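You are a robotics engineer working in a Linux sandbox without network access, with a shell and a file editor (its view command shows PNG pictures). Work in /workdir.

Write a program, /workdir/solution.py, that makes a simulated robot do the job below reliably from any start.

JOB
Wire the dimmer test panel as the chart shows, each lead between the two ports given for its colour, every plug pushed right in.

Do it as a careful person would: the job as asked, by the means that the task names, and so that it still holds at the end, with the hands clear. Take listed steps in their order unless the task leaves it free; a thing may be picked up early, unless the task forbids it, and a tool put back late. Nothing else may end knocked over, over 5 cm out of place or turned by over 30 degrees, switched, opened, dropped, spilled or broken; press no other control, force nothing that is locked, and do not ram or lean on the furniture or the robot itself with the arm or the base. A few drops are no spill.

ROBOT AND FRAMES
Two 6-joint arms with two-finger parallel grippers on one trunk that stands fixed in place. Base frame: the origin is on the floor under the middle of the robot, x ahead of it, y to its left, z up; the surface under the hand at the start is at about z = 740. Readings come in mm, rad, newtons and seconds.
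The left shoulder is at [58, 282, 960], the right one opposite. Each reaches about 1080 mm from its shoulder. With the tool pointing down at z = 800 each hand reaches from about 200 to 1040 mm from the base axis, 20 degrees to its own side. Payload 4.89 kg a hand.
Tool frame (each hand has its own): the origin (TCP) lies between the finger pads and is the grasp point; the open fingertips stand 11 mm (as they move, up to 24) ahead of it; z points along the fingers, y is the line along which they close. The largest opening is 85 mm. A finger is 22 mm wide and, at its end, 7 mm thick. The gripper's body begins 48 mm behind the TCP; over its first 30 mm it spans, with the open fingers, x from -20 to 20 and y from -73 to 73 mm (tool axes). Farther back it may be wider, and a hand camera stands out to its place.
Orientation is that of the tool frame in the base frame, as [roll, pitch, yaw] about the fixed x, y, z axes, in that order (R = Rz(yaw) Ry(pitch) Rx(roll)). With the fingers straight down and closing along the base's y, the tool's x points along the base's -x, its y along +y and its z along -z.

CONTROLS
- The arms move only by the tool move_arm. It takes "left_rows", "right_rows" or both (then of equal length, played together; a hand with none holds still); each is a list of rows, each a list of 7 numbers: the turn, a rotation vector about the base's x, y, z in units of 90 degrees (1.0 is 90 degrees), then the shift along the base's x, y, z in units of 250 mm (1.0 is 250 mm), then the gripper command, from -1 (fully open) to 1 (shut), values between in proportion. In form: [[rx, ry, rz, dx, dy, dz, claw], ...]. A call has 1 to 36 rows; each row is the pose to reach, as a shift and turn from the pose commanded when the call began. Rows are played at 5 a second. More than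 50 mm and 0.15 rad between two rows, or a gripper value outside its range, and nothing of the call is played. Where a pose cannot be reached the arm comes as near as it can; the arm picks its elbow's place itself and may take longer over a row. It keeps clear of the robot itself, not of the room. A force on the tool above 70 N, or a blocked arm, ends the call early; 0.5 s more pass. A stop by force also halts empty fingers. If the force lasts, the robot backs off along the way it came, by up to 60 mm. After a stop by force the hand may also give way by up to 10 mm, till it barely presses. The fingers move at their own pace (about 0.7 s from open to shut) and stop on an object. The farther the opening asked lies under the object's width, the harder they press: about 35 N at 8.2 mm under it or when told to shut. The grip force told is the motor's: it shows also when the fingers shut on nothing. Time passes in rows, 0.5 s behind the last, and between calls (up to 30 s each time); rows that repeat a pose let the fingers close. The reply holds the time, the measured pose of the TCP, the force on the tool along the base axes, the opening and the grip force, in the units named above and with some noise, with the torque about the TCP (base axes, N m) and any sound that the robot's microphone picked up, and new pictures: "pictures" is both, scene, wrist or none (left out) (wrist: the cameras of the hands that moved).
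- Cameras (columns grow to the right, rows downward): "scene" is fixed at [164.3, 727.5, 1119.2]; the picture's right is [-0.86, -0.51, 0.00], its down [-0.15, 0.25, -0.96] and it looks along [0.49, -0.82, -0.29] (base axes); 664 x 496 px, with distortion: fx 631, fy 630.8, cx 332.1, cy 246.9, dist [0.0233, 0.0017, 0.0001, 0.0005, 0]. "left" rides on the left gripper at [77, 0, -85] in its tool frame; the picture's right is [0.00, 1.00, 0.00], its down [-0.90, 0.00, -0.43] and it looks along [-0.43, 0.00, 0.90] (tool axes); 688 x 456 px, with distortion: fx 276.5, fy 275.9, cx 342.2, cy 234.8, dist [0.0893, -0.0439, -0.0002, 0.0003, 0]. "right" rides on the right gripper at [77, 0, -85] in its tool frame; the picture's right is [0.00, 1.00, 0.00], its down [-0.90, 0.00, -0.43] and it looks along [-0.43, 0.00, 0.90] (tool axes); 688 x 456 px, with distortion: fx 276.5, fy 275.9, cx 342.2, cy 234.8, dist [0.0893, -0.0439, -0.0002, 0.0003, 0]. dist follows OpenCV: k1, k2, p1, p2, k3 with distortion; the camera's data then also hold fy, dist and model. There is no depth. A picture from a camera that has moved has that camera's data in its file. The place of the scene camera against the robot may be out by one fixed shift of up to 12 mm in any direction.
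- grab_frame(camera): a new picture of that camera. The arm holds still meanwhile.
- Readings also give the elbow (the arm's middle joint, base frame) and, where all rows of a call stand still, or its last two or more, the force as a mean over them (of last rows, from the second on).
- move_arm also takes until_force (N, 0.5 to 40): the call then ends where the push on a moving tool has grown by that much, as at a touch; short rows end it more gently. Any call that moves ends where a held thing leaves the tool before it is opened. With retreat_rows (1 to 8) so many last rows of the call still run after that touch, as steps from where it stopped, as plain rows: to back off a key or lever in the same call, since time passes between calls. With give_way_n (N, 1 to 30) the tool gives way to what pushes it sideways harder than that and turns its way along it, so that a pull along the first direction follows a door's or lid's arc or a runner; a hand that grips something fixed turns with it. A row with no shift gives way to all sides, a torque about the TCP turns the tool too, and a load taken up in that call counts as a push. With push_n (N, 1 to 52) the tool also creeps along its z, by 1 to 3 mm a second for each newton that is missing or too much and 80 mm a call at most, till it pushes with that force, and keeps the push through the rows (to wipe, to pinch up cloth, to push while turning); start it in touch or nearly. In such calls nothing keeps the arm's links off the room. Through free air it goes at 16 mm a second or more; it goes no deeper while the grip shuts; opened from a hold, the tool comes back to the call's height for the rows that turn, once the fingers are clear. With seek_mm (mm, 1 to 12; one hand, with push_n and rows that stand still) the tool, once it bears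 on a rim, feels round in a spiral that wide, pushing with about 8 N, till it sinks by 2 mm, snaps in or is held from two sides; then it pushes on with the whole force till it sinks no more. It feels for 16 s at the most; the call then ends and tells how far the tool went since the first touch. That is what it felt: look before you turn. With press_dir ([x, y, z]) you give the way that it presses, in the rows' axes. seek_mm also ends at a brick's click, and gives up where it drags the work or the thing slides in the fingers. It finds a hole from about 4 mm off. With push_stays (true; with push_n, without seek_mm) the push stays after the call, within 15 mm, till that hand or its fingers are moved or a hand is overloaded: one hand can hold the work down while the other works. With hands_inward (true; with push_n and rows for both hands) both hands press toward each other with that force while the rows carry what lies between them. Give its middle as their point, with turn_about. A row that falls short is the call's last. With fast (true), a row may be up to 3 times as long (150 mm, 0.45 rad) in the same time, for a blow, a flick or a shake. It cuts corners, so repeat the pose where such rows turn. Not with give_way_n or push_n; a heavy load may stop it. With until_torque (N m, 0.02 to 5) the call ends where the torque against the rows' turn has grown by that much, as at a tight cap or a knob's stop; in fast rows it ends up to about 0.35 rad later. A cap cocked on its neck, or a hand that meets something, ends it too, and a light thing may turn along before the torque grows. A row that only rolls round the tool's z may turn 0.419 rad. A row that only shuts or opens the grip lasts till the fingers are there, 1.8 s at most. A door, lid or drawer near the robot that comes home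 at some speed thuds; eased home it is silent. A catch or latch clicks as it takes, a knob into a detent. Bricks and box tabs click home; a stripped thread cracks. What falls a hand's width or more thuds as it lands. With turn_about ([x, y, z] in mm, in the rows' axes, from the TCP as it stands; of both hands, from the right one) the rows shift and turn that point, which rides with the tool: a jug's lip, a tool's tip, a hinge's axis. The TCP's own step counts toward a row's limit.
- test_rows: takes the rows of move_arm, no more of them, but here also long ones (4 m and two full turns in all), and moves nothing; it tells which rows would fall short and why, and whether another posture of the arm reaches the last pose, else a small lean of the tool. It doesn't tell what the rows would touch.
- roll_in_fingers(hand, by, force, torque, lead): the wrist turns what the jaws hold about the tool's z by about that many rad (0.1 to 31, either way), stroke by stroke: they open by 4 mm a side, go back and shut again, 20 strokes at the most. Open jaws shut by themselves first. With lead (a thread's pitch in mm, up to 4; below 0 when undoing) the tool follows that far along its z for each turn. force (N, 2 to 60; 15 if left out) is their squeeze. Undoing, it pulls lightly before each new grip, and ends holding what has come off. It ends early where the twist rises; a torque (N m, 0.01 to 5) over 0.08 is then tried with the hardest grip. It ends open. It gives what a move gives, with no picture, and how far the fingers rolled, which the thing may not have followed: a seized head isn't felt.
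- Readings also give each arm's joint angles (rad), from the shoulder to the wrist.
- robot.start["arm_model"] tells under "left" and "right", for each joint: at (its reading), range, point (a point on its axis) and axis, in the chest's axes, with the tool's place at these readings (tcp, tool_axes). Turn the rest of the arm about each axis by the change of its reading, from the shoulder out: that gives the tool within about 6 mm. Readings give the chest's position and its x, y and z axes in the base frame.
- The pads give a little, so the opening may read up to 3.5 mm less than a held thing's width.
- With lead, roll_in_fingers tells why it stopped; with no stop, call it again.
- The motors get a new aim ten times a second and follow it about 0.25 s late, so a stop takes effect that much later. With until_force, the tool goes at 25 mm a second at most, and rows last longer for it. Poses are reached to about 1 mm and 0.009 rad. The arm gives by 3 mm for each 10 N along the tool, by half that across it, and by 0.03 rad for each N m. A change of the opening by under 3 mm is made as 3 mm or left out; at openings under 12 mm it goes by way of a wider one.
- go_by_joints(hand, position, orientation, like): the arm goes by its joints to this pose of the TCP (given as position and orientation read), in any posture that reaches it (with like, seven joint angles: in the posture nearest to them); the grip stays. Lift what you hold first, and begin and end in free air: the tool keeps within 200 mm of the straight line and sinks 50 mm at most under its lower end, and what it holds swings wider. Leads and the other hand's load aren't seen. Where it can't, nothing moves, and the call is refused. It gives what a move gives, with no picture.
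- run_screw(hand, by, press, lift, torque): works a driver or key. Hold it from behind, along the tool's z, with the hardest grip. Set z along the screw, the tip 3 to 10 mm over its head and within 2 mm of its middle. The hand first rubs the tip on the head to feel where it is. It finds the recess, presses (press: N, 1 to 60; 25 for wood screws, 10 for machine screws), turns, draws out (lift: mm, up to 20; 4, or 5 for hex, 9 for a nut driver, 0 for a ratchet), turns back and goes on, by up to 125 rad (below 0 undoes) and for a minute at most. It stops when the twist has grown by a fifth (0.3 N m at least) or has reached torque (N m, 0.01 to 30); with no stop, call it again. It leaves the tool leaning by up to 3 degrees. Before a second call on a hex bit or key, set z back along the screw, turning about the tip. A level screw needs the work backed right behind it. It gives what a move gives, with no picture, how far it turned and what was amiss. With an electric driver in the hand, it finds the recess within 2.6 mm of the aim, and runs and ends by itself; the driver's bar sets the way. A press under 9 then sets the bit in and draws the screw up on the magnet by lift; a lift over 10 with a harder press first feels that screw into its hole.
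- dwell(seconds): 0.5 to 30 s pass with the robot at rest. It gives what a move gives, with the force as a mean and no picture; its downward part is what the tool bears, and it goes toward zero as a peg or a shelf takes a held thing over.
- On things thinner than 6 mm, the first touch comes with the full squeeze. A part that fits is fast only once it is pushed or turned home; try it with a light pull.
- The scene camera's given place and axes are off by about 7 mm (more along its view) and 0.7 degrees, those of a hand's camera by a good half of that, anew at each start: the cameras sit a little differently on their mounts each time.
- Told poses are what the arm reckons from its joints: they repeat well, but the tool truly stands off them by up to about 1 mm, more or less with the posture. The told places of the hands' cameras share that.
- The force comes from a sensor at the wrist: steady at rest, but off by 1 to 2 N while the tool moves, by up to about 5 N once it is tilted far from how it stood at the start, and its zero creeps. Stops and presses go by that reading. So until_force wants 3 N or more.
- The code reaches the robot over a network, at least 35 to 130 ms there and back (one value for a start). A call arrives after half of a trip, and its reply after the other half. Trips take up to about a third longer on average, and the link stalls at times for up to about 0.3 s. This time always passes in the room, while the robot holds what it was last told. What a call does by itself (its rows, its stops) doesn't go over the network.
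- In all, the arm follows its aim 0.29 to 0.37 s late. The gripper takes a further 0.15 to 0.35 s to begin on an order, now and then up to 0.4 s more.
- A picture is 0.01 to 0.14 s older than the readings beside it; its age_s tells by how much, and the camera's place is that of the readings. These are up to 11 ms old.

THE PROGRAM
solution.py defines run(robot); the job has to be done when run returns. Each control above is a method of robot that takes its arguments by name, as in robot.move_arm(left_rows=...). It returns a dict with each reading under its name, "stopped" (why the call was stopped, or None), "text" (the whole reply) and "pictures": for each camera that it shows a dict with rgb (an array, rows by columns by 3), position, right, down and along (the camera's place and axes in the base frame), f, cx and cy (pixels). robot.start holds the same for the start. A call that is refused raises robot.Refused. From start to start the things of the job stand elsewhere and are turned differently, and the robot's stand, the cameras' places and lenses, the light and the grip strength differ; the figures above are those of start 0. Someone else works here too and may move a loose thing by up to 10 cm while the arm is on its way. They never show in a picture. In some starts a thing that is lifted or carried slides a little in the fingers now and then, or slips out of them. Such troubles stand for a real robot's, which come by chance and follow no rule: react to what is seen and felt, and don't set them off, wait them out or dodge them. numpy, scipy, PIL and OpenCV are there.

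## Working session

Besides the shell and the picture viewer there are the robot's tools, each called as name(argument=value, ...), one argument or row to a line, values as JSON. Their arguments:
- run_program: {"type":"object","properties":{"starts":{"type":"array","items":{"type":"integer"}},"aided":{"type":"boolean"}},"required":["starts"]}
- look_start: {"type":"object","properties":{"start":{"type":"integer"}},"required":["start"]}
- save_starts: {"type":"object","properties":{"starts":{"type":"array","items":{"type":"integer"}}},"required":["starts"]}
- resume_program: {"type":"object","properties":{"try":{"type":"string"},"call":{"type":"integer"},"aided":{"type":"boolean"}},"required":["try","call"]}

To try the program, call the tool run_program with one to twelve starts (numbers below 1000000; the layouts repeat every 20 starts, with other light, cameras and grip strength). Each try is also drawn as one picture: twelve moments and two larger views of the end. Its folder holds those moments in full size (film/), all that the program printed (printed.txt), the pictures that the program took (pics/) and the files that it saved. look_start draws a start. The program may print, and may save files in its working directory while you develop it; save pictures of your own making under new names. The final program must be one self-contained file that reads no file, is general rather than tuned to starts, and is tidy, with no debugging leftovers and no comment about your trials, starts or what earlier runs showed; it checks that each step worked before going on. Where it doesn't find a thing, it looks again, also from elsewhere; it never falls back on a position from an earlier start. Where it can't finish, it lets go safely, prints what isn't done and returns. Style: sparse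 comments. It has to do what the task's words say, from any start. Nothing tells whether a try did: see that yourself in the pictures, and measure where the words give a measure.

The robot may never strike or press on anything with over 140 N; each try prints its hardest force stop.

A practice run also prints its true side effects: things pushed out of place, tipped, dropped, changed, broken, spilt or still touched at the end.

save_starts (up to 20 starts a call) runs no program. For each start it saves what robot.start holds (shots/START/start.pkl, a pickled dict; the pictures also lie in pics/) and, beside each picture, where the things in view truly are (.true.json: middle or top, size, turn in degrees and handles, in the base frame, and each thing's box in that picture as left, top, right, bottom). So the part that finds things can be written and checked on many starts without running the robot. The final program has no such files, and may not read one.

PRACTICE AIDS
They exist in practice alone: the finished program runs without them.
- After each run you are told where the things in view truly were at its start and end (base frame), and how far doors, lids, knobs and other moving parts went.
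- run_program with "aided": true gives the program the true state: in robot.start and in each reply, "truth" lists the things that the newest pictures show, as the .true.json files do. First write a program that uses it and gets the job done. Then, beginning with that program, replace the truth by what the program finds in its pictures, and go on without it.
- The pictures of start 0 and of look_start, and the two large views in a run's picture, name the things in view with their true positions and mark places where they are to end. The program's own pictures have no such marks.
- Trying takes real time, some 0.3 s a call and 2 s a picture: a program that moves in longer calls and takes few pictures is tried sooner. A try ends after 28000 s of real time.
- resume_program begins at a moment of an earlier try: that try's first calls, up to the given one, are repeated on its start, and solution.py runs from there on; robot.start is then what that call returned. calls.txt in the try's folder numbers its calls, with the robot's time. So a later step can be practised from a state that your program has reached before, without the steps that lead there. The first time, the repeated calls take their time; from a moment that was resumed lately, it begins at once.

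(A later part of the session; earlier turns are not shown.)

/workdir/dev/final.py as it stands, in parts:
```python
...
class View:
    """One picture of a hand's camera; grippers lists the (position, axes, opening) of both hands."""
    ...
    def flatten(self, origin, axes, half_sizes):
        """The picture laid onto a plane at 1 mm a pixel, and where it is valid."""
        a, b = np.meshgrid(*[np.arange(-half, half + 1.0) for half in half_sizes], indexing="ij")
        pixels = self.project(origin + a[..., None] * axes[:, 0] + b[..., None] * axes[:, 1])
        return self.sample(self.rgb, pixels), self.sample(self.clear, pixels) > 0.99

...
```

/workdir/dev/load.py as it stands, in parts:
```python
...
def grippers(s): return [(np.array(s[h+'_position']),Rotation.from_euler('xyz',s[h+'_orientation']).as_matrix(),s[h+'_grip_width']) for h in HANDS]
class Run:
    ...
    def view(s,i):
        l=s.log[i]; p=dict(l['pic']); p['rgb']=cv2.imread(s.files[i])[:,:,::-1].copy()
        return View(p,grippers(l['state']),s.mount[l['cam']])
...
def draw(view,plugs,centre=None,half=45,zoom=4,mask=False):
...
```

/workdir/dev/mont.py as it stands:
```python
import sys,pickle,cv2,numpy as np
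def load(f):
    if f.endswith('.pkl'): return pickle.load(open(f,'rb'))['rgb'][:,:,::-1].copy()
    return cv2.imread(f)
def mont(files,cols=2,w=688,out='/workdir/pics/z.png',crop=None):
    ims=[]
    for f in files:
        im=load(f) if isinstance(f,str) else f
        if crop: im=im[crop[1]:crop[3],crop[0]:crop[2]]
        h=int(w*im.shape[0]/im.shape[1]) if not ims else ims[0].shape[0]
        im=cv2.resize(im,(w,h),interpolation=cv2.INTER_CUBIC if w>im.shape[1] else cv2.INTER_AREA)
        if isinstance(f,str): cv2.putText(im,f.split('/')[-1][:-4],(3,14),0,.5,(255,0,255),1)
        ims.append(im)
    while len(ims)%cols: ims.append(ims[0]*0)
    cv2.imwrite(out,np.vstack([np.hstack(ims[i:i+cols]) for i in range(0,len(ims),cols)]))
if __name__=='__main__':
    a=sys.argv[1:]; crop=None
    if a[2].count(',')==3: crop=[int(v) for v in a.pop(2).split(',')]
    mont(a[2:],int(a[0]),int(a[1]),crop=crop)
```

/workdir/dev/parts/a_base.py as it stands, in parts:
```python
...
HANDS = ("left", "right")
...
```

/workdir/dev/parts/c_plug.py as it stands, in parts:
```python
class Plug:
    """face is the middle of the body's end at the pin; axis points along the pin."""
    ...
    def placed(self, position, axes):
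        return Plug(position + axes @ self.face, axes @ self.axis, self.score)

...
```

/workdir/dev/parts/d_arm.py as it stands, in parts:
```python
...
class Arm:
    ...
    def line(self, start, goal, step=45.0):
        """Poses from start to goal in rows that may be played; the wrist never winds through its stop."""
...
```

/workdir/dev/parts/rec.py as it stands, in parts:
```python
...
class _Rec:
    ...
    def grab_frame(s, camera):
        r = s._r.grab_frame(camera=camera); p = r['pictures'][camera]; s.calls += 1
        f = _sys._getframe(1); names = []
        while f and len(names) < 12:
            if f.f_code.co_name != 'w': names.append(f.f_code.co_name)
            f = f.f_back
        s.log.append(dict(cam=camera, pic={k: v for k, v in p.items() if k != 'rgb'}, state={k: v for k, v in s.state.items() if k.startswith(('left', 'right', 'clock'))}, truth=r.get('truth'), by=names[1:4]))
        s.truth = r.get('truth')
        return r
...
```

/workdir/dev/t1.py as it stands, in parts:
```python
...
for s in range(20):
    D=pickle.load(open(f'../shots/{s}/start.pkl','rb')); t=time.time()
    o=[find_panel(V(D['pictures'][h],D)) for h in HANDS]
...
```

```bash
cd /workdir; cut -c1-200 runs/008_start0/log.txt | head -170
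```

```text
22s c0-15 p0-7 survey_panel(right) -> None
    [597.87, 3.0, 785.47] 0.2
35s c15-21 p7-10 search(right,(black,red,blue,yellow,white),[ 623.7 -246.9  751.5],(190,130),290) -> views
     red [ 541.4 -207.9  757.7] h92 t89 s1.02 err[-0.6  0.1  0.7] T90
     red [ 585.6 -208.1  757.8] h91 t90 s1.02 err[-0.4 -0.1  0.8] T90
     blue [ 661.5 -207.8  758. ] h91 t92 s1.02 err[-0.5  0.2  1. ] T90
     blue [ 705.2 -207.8  758.5] h92 t92 s1.02 err[-0.8  0.2  1.5] T90
     white [ 660.2 -139.2  794. ] h-104 t114 s0.67 err[  14.2 -353.2   37. ] T90
     white [ 686.3 -132.3  830.4] h-94 t94 s0.64 err[  40.3 -346.3   73.4] T90
65s c21-36 p10-17 survey_panel(left) -> None
    [598.03, 2.76, 785.1] -0.0
72s c36-40 p17-19 study_chart(left) -> {'black': [(0, 1), (1, 0)], 'red': [(0, 0), (1, 2)], 'blue': [(0, 4), (1, 3)], 'yellow': [(0, 2), (1, 4)], 'white': [(0, 3), (1, 1)]}
83s c40-46 p19-22 search(left,(black,red,blue,yellow,white),[623.  252.8 751.1],(190,130),290) -> views
     black [502.  213.6 757. ] h-90 t89 s1.00 err[-0.  -0.4  0. ] T90
     black [546.1 214.1 757.8] h-90 t92 s0.97 err[0.1 0.1 0.8] T90
     red [ 541.4 -207.9  757.7] h92 t89 s1.02 err[-0.6  0.1  0.7] T90
     red [ 585.6 -208.1  757.8] h91 t90 s1.02 err[-0.4 -0.1  0.8] T90
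     blue [ 661.5 -207.8  758. ] h91 t92 s1.02 err[-0.5  0.2  1. ] T90
     blue [ 705.2 -207.8  758.5] h92 t92 s1.02 err[-0.8  0.2  1.5] T90
     yellow [746.1 214.  757.8] h-92 t93 s1.01 err[0.1 0.  0.8] T90
     yellow [701.9 213.9 758.3] h-90 t91 s1.01 err[-0.1 -0.1  1.3] T90
     white [645.7 213.9 758.9] h-90 t91 s1.01 err[-0.3 -0.1  1.9] T90
     white [601.9 213.7 758.7] h-90 t92 s1.01 err[-0.1 -0.3  1.7] T90
83s c46-46 p22-22 order() -> (blue,white,black,red,yellow)
103s c46-53 p22-25 search(right,(blue),[ 683.6 -214.8  758.1],(130,130),215) -> views
     blue [ 705.8 -207.9  757.8] h90 t88 s1.03 err[-0.2  0.1  0.8] T90
     blue [ 662.3 -208.1  758.6] h89 t93 s1.02 err[ 0.3 -0.1  1.6] T90
103s c53-53 p25-25 plan_grasp(right,blue,[ 662.3 -208.1  757.1] h89 t90 s1.02) -> (0,56,7)
114s c46-58 p22-26 pick(blue,[ 683.6 -214.8  758.1]) -> right
   held [21.1  0.  39.8] 55.9 w 12.3
114s c58-58 p26-26 lane((0,4)) -> (180.0,0.0)
126s c58-60 p26-26 carry(right,[ 498.  -125.2  785.1]) -> None
136s c60-64 p26-27 measure(right,blue) -> None
   held [20.3  0.  39.8] 55.8 [ 500.9 -134.5  803.7] h105 t28 s0.80 err[0.9 0.5 0.7] T27
      p [553.8, -125.2, 826.1] [-0.2, 2.5, -4.1] 12.3
      p [553.9, -124.9, 824.1] [-0.6, 2.2, -4.3] 12.3
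      p [554.0, -124.8, 823.2] [-0.1, 3.1, -3.5] 12.3
      p [553.9, -124.6, 821.7] [0.2, 3.7, -1.7] 12.3
      p [554.0, -124.8, 820.7] [-0.2, 2.8, -0.1] 12.3
151s c67-72 p27-27 press(right,[20.3  0.  39.8],fn,1.5) -> (-4.0,4.1)
      p [553.8, -124.7, 820.1] [-0.2, 2.6, 1.6] 12.3
      p [553.9, -124.5, 817.5] [-0.2, 2.8, -0.2] 12.3
      p [553.8, -124.5, 816.7] [-0.5, 2.3, 3.7] 12.3
      p [553.7, -124.9, 815.8] [-0.6, 2.4, 6.9] 12.3
      p [553.5, -124.8, 815.1] [-0.4, 2.4, 9.3] 12.3
   [heard: snap] 159.3
      p [553.6, -124.7, 812.1] [-0.5, 2.0, 5.9] 12.3
      p [553.6, -124.6, 810.6] [-0.8, 1.7, 7.7] 12.3
      p [553.5, -124.7, 810.5] [-0.6, 1.8, 12.4] 12.3
      p [553.5, -124.7, 810.3] [-0.3, 1.8, 17.8] 12.3
164s c72-81 p27-27 press(right,[20.3  0.  39.8],fn,2.0) -> (-13.9,17.9)
164s c64-81 p27-27 insert(right,(0,4),180.0) -> None
      p [565.4, -124.7, 844.0] [-0.5, 1.8, -3.9] 5.9
      p [565.1, -124.8, 841.4] [-0.4, 1.7, -3.4] 5.9
      p [565.5, -124.9, 839.2] [-0.7, 1.9, -3.8] 5.9
      p [565.3, -124.9, 836.1] [-0.7, 1.9, -3.8] 5.9
      p [565.2, -124.7, 835.6] [-0.5, 1.9, -1.3] 5.9
      p [565.2, -124.7, 835.4] [-0.8, 1.1, 5.5] 5.9
      p [565.1, -124.7, 835.3] [-1.4, 0.8, 9.9] 5.9
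      p [565.0, -124.8, 835.2] [-1.4, 0.6, 14.5] 5.9
      p [565.0, -124.6, 835.1] [-3.9, -0.8, 21.8] 6.4
185s c85-94 p27-27 press(right,[11.   0.  24.2],fn,2.5) -> (24.9,25.6)
191s c81-97 p27-27 push_home(right,(0,4),180.0) -> 24.9
191s c46-97 p22-27 plug_in(blue,(0,4),[ 683.6 -214.8  758.1]) -> right
204s c97-104 p27-30 search(right,(blue),[ 475.  -215.2  751.1],(130,130),215) -> views
     blue [ 599.  -223.4  761.1] h-118 t77 s0.91 err[-1.   0.6  2.1] T70
218s c104-110 p30-33 search(right,(blue),[ 602.3 -217.4  762.7],(130,130),215) -> views
     blue [ 600.1 -224.4  759.2] h-109 t68 s1.01 err[ 0.1 -0.4  0.2] T70
218s c110-110 p33-33 plan_grasp(right,blue,[ 600.1 -224.4  759.2] h-109 t68 s1.01) -> (-30,56,7)
233s c97-115 p27-34 pick(blue,[ 475.  -215.2  751.1]) -> right
   held [22.  -0.  39.9] 56.3 w 12.3
233s c115-115 p34-34 lane((1,3)) -> (180.0,0.0)
244s c115-117 p34-34 carry(right,[498.  -61.2 785.1]) -> None
254s c117-121 p34-35 measure(right,blue) -> None
   held [21.3  0.  39.7] 56.8 [500.6 -69.9 803.3] h106 t28 s0.81 err[-0.4  0.1  0.3] T28
      p [599.4, -60.8, 826.1] [-0.2, 2.3, -4.2] 12.3
      p [599.2, -60.5, 823.7] [-0.7, 2.1, -4.2] 12.3
      p [599.4, -60.9, 823.1] [0.6, 0.6, -3.2] 12.3
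      p [599.2, -60.9, 821.9] [0.6, 1.1, -1.2] 12.3
      p [599.1, -61.0, 821.2] [0.5, 1.2, 0.3] 12.3
270s c125-130 p35-35 press(right,[21.3  0.  39.7],fn,1.5) -> (-3.7,4.4)
      p [599.3, -61.1, 820.1] [0.2, 1.2, 2.5] 12.3
      p [599.4, -61.0, 817.6] [0.0, 1.4, 1.1] 12.3
      p [599.0, -60.9, 816.9] [-0.4, 1.2, 3.7] 12.3
      p [599.1, -61.0, 816.3] [-0.6, 1.1, 6.2] 12.3
      p [599.1, -60.7, 815.2] [-0.6, 0.8, 9.3] 12.3
   [heard: snap] 278.3
      p [599.0, -60.9, 811.7] [-0.2, 1.2, 6.7] 12.3
      p [599.1, -60.6, 811.0] [-0.3, 1.0, 7.7] 12.3
      p [599.0, -60.6, 810.9] [-0.6, 1.0, 12.1] 12.3
      p [599.0, -60.5, 810.7] [-0.5, 0.6, 15.8] 12.3
      p [599.2, -60.5, 810.5] [-0.6, 0.0, 19.6] 12.3
284s c130-140 p35-35 press(right,[21.3  0.  39.7],fn,2.0) -> (-13.9,19.3)
284s c121-140 p35-35 insert(right,(1,3),180.0) -> None
      p [611.6, -60.5, 844.1] [-0.5, 1.6, -3.1] 5.9
      p [611.4, -60.7, 841.3] [-0.1, 1.6, -2.9] 5.9
      p [611.3, -60.7, 839.4] [-0.2, 1.1, -3.0] 5.9
      p [611.5, -60.9, 836.5] [-0.6, 1.6, -3.4] 5.9
      p [611.4, -60.7, 835.5] [-0.5, 1.6, -0.8] 5.9
      p [611.3, -60.6, 835.2] [-0.6, 1.2, 4.7] 5.9
      p [611.4, -60.5, 835.2] [-3.1, -0.5, 9.4] 5.9
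      p [611.1, -60.5, 835.0] [-2.0, 0.0, 14.8] 5.9
      p [611.0, -60.5, 835.0] [-2.3, -0.5, 18.7] 5.9
      p [611.1, -60.5, 834.7] [-2.6, -1.3, 25.1] 6.4
307s c144-154 p35-35 press(right,[11.   0.  24.2],fn,2.5) -> (24.5,27.9)
313s c140-157 p35-35 push_home(right,(1,3),180.0) -> 24.5
313s c97-157 p27-35 plug_in(blue,(1,3),[ 475.  -215.2  751.1]) -> right
330s c157-165 p35-38 search(left,(white),[623.8 220.8 758.6],(130,130),215) -> views
     white [601.9 214.  758.8] h-90 t92 s1.00 err[-0.1 -0.   1.8] T90
     white [645.7 214.  758.6] h-91 t92 s0.99 err[-0.3 -0.   1.6] T90
330s c165-165 p38-38 plan_grasp(left,white,[601.9 214.  757.1] h-90 t90 s1.00) -> (0,56,7)
341s c157-170 p35-39 pick(white,[623.8 220.8 758.6]) -> left
   held [21.3 -0.  39.9] 55.9 w 12.3
341s c170-170 p39-39 lane((0,3)) -> (180.0,0.0)
352s c170-172 p39-39 carry(left,[498.  -61.2 785.1]) -> None
363s c172-176 p39-40 measure(left,white) -> None
   held [21.7  0.  38.5] 57.8 [499.2 -51.3 802.9] h-109 t28 s0.73 err[ 0.2 -0.3 -0.1] T28
      p [554.4, -60.8, 825.4] [-2.0, 0.2, -0.3] 12.3
      p [554.4, -60.9, 823.6] [-1.7, 0.4, -0.5] 12.3
      p [554.2, -60.8, 822.6] [-2.1, 0.2, -0.5] 12.3
      p [554.4, -60.5, 820.7] [-1.9, 1.1, 0.7] 12.3
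377s c180-184 p40-40 press(left,[21.7  0.  38.5],fn,1.5) -> (-3.3,1.3)
      p [554.2, -60.8, 819.6] [-3.2, 2.8, 2.1] 12.3
      p [554.3, -60.8, 817.0] [-1.5, 0.8, 2.3] 12.3
      p [554.3, -60.7, 816.1] [-3.1, 2.7, 3.4] 12.3
      p [554.2, -60.7, 815.1] [-2.0, 1.4, 5.3] 12.3
      p [554.1, -60.9, 814.0] [-3.3, 3.9, 7.5] 12.3
      p [554.1, -60.7, 812.4] [-1.8, 1.5, 7.5] 12.3
   [heard: snap] 386.7
      p [554.1, -60.7, 809.8] [-1.7, 1.9, 7.2] 12.3
      p [554.1, -60.9, 809.4] [-1.6, 2.0, 10.9] 12.3
      p [554.0, -60.9, 809.3] [-1.6, 2.3, 15.6] 12.3
      p [553.9, -61.1, 809.3] [-1.4, 2.8, 19.6] 12.3
      p [554.0, -61.2, 809.1] [-0.9, 2.9, 24.1] 12.3
392s c184-195 p40-40 press(left,[21.7  0.  38.5],fn,2.0) -> (-14.3,23.4)
392s c176-195 p40-40 insert(left,(0,3),180.0) -> None
      p [565.6, -61.3, 843.2] [-2.1, 0.6, -0.2] 7.7
      p [565.3, -61.1, 841.1] [-2.3, 0.4, -0.1] 7.7
      p [565.2, -61.1, 838.3] [-2.0, -0.1, -0.3] 7.7
      p [565.2, -61.0, 836.4] [-2.1, -0.2, -0.2] 7.7
      p [565.2, -61.1, 835.6] [-2.2, 0.4, 5.2] 7.7
      p [565.1, -61.2, 835.3] [-2.8, 1.1, 9.7] 7.7
      p [564.9, -61.2, 835.2] [-3.0, 2.1, 14.3] 7.7
      p [564.8, -61.1, 835.1] [-3.1, 2.5, 18.4] 7.7
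      p [564.8, -61.6, 835.1] [-5.2, 4.2, 23.9] 6.4
415s c199-208 p40-40 press(left,[11.   0.  24.2],fn,2.5) -> (25.3,24.4)
421s c195-211 p40-40 push_home(left,(0,3),180.0) -> 25.3
421s c157-211 p35-40 plug_in(white,(0,3),[623.8 220.8 758.6]) -> left
434s c211-218 p40-43 search(left,(white),[475.   28.8 751.1],(130,130),215) -> views
     white [525.3 150.7 758.6] h96 t83 s0.98 err[ 0.3 -0.3  1.6] T86
448s c218-224 p43-46 search(left,(white),[526.  143.8 759.4],(130,130),215) -> views
     white [525.  150.4 758.4] h101 t89 s1.00 err[-0.  -0.6  1.4] T86
448s c224-224 p46-46 plan_grasp(left,white,[525.  150.4 757.1] h101 t90 s1.00) -> None
448s c211-224 p40-46 pick(white,[475.   28.8 751.1]) TROUBLE the white plug can't be taken as it lies
448s c211-224 p40-46 plug_in(white,(1,1),[475.   28.8 751.1]) TROUBLE the white plug can't be taken as it lies
Traceback (most recent call last):
  File "solution.py", line 1173, in run
    try: _run(rec)
         ~~~~^^^^^
  File "solution.py", line 1102, in run
    Job(robot).work()
    ~~~~~~~~~~~~~~~^^
  File "solution.py", line 1096, in work
    self.plug_in(colour, second, expected)
    ~~~~~~~~~~~~^^^^^^^^^^^^^^^^^^^^^^^^^^
  File "solution.py", line 1151, in w
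    try: out = f(self, *a, **k)
               ~^^^^^^^^^^^^^^^
  File "solution.py", line 1055, in plug_in
    arm = self.pick(colour, expected)
```

View /workdir/runs/008_start0/film.png

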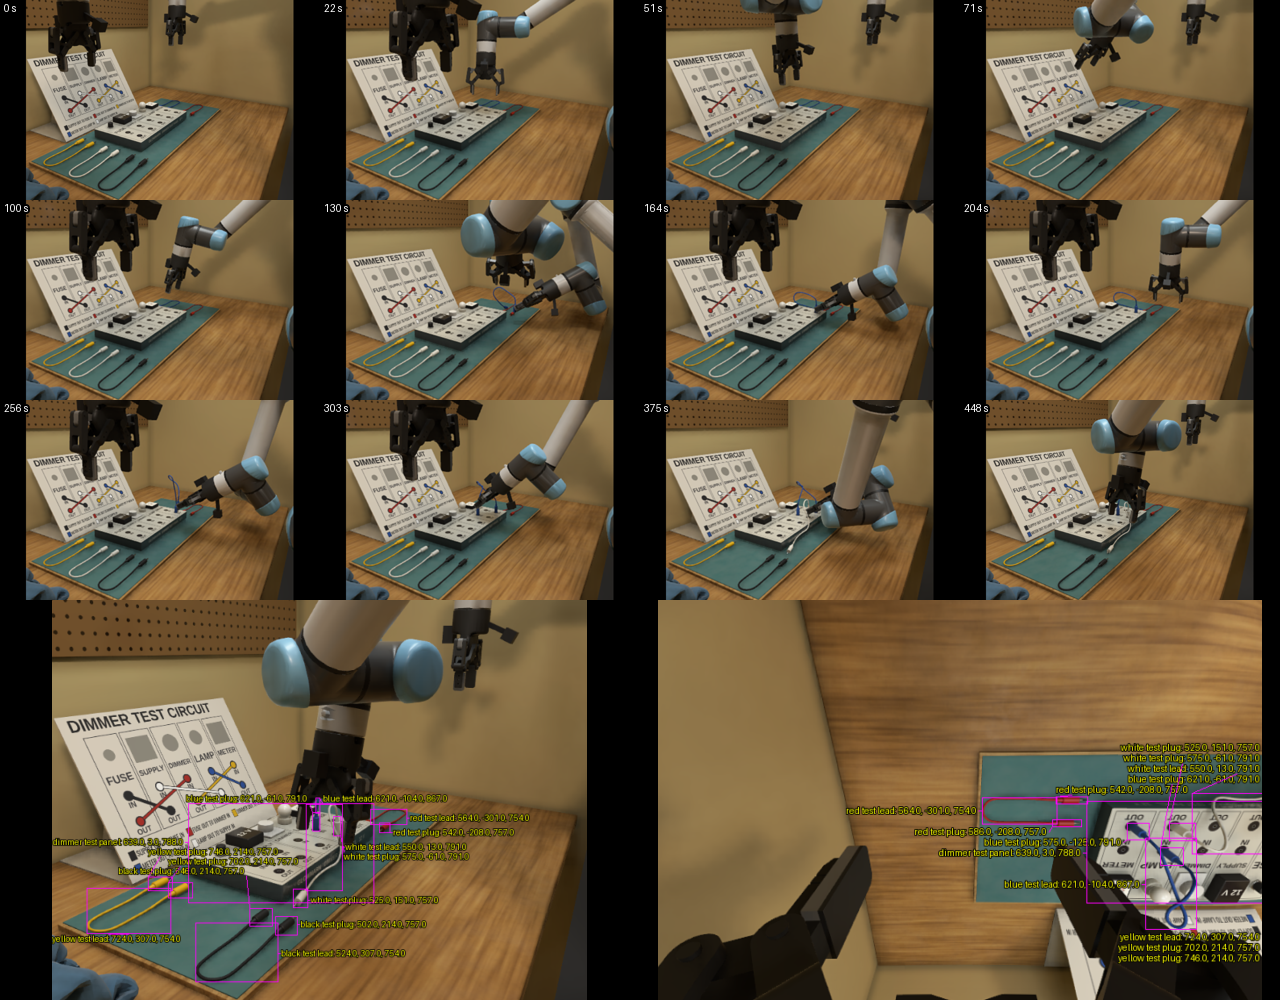

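```bash
cd /workdir/dev; tail -n 1 ../runs/008_start0/log.txt; python3 - <<'E'
exec(open('load.py').read())
r=Run('008_start0')
v=r.view(0); fl,ok=v.flatten(np.array([450,0,740.]),np.eye(3),(350,500)); 
prof=fl[:,500].astype(int); print([(100+i,prof[i].tolist()) for i in range(0,380,20)])
ims=[]
for n in r.notes:
    if n['kind']=='measure':
        i=n['n']-1; v=r.view(i); g=v.grippers[HANDS.index(n['hand'])]; p=Plug(n['face'],n['axis']).placed(*g[:2])
        ims.append(draw(v,[p],half=50,zoom=6,mask=True))
cv2.imwrite('/workdir/pics/a.png',np.hstack(ims))
mont([r.files[i] for i in (26,34,39,43,44,45)],3,600)
cv2.imwrite('/workdir/pics/z.png',np.vstack([cv2.imread('/workdir/pics/z.png'),cv2.imread('/workdir/pics/a.png')]))
E
```

```text
real time 1164 cpu 32
[(100, [0, 0, 0]), (120, [0, 0, 0]), (140, [0, 0, 0]), (160, [0, 0, 0]), (180, [0, 0, 0]), (200, [0, 0, 0]), (220, [0, 0, 0]), (240, [0, 0, 0]), (260, [0, 0, 0]), (280, [0, 0, 0]), (300, [0, 0, 0]), (320, [0, 0, 0]), (340, [0, 0, 0]), (360, [0, 0, 0]), (380, [0, 0, 0]), (400, [165, 127, 81]), (420, [163, 123, 76]), (440, [163, 123, 76]), (460, [129, 98, 63])]
```

View /workdir/pics/z.png

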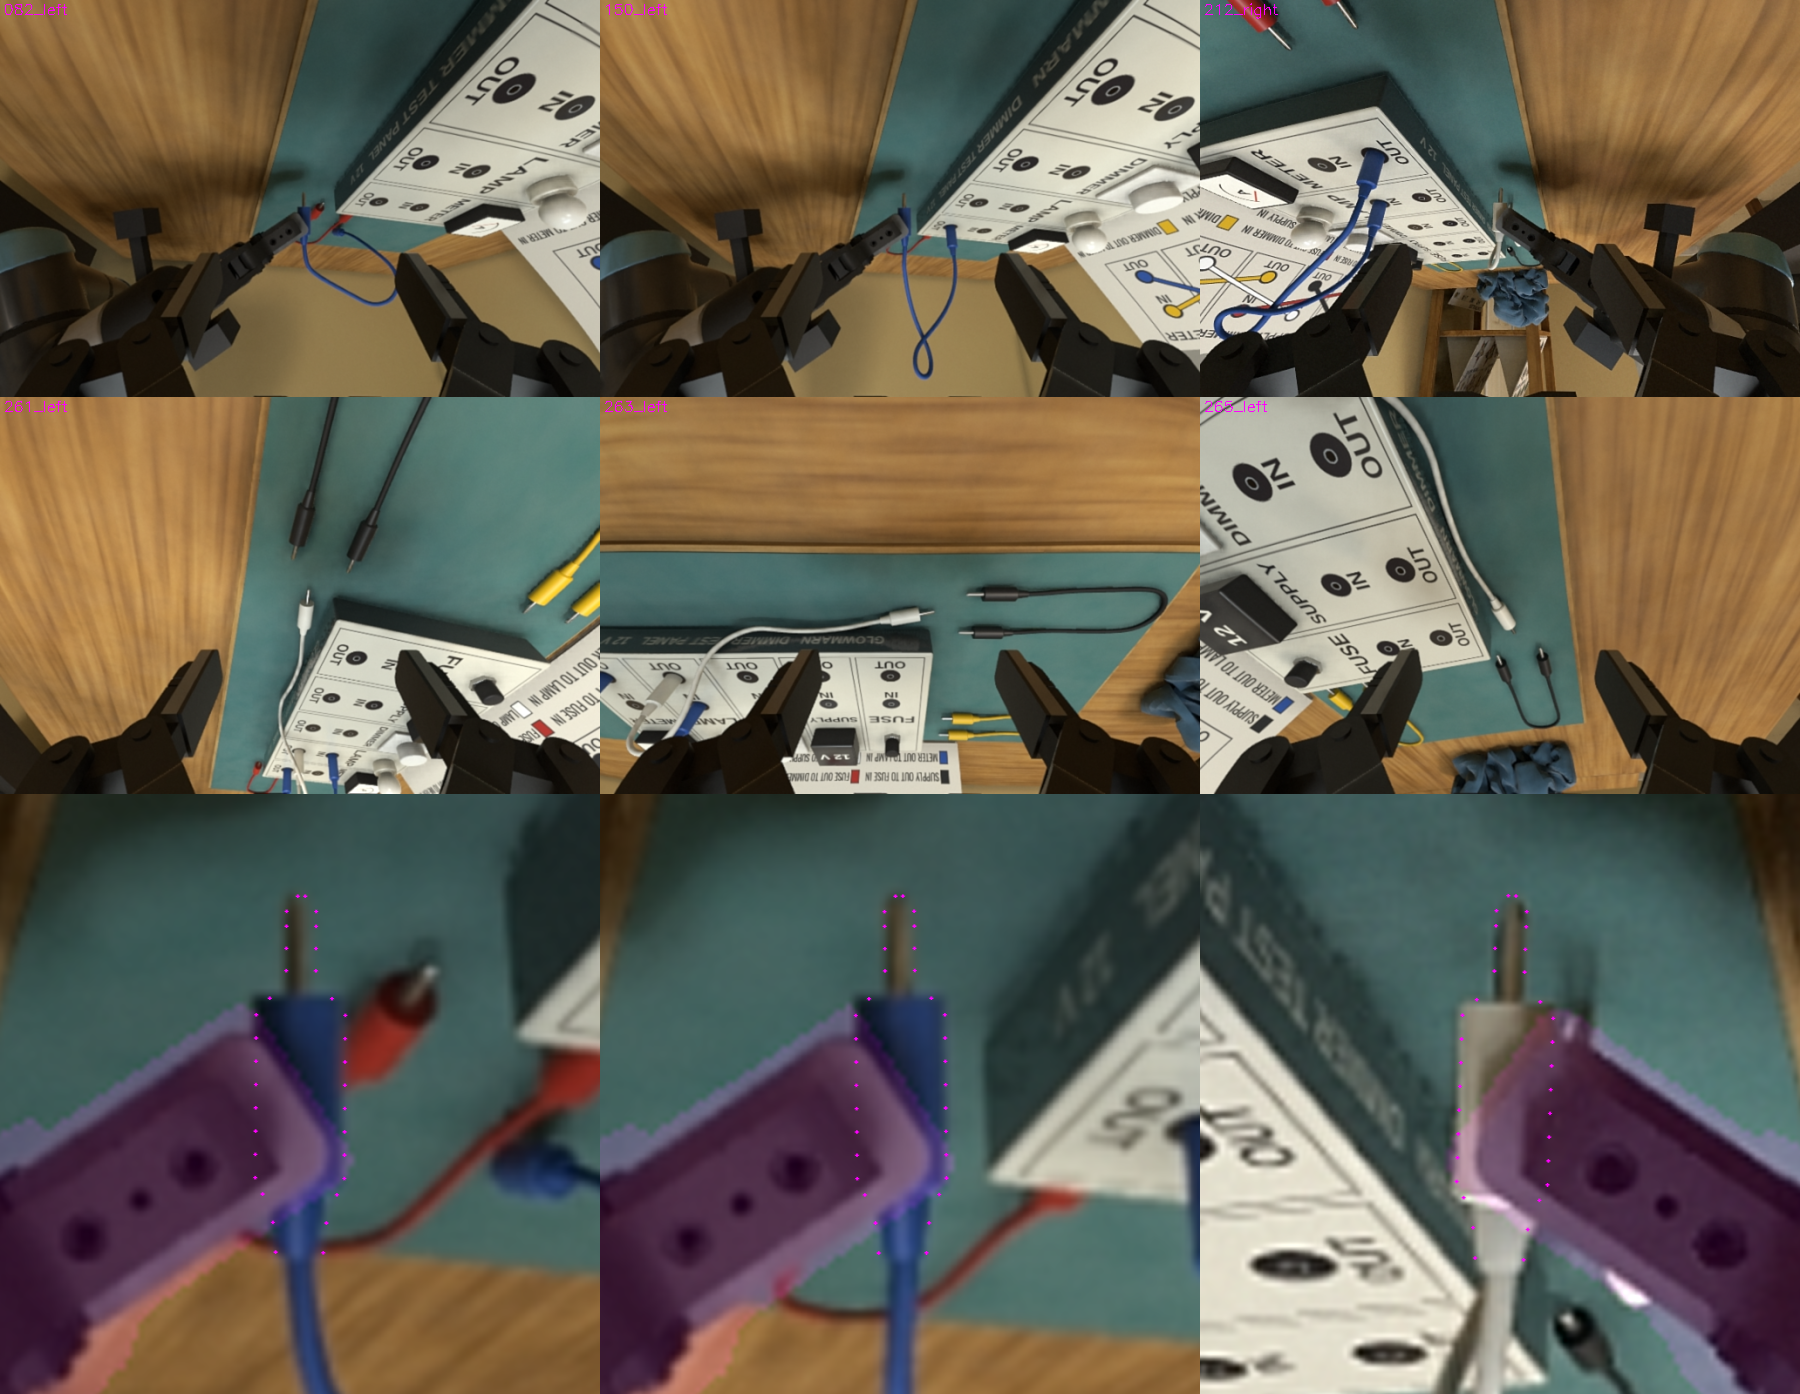

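```bash
cd /workdir/dev; python3 - <<'E'
exec(open('load.py').read())
ims=[]
for s in (0,3):
    D=pickle.load(open(f'../shots/{s}/start.pkl','rb')); v=View(D['pictures']['scene'],[],np.zeros(6))
    fl,ok=v.flatten(np.array([500,0,740.]),np.eye(3),(450,600)); im=np.clip(fl*1.3,0,255).astype(np.uint8)[:,:,::-1].copy()
    for x in range(100,950,100): cv2.putText(im,str(x),(0,x-50+5),0,.7,(255,0,255),2); cv2.line(im,(50,x-50),(1200,x-50),(255,0,255),1)
    ims.append(im)
mont(ims,2,600)
E
```

```text
(no output)
```

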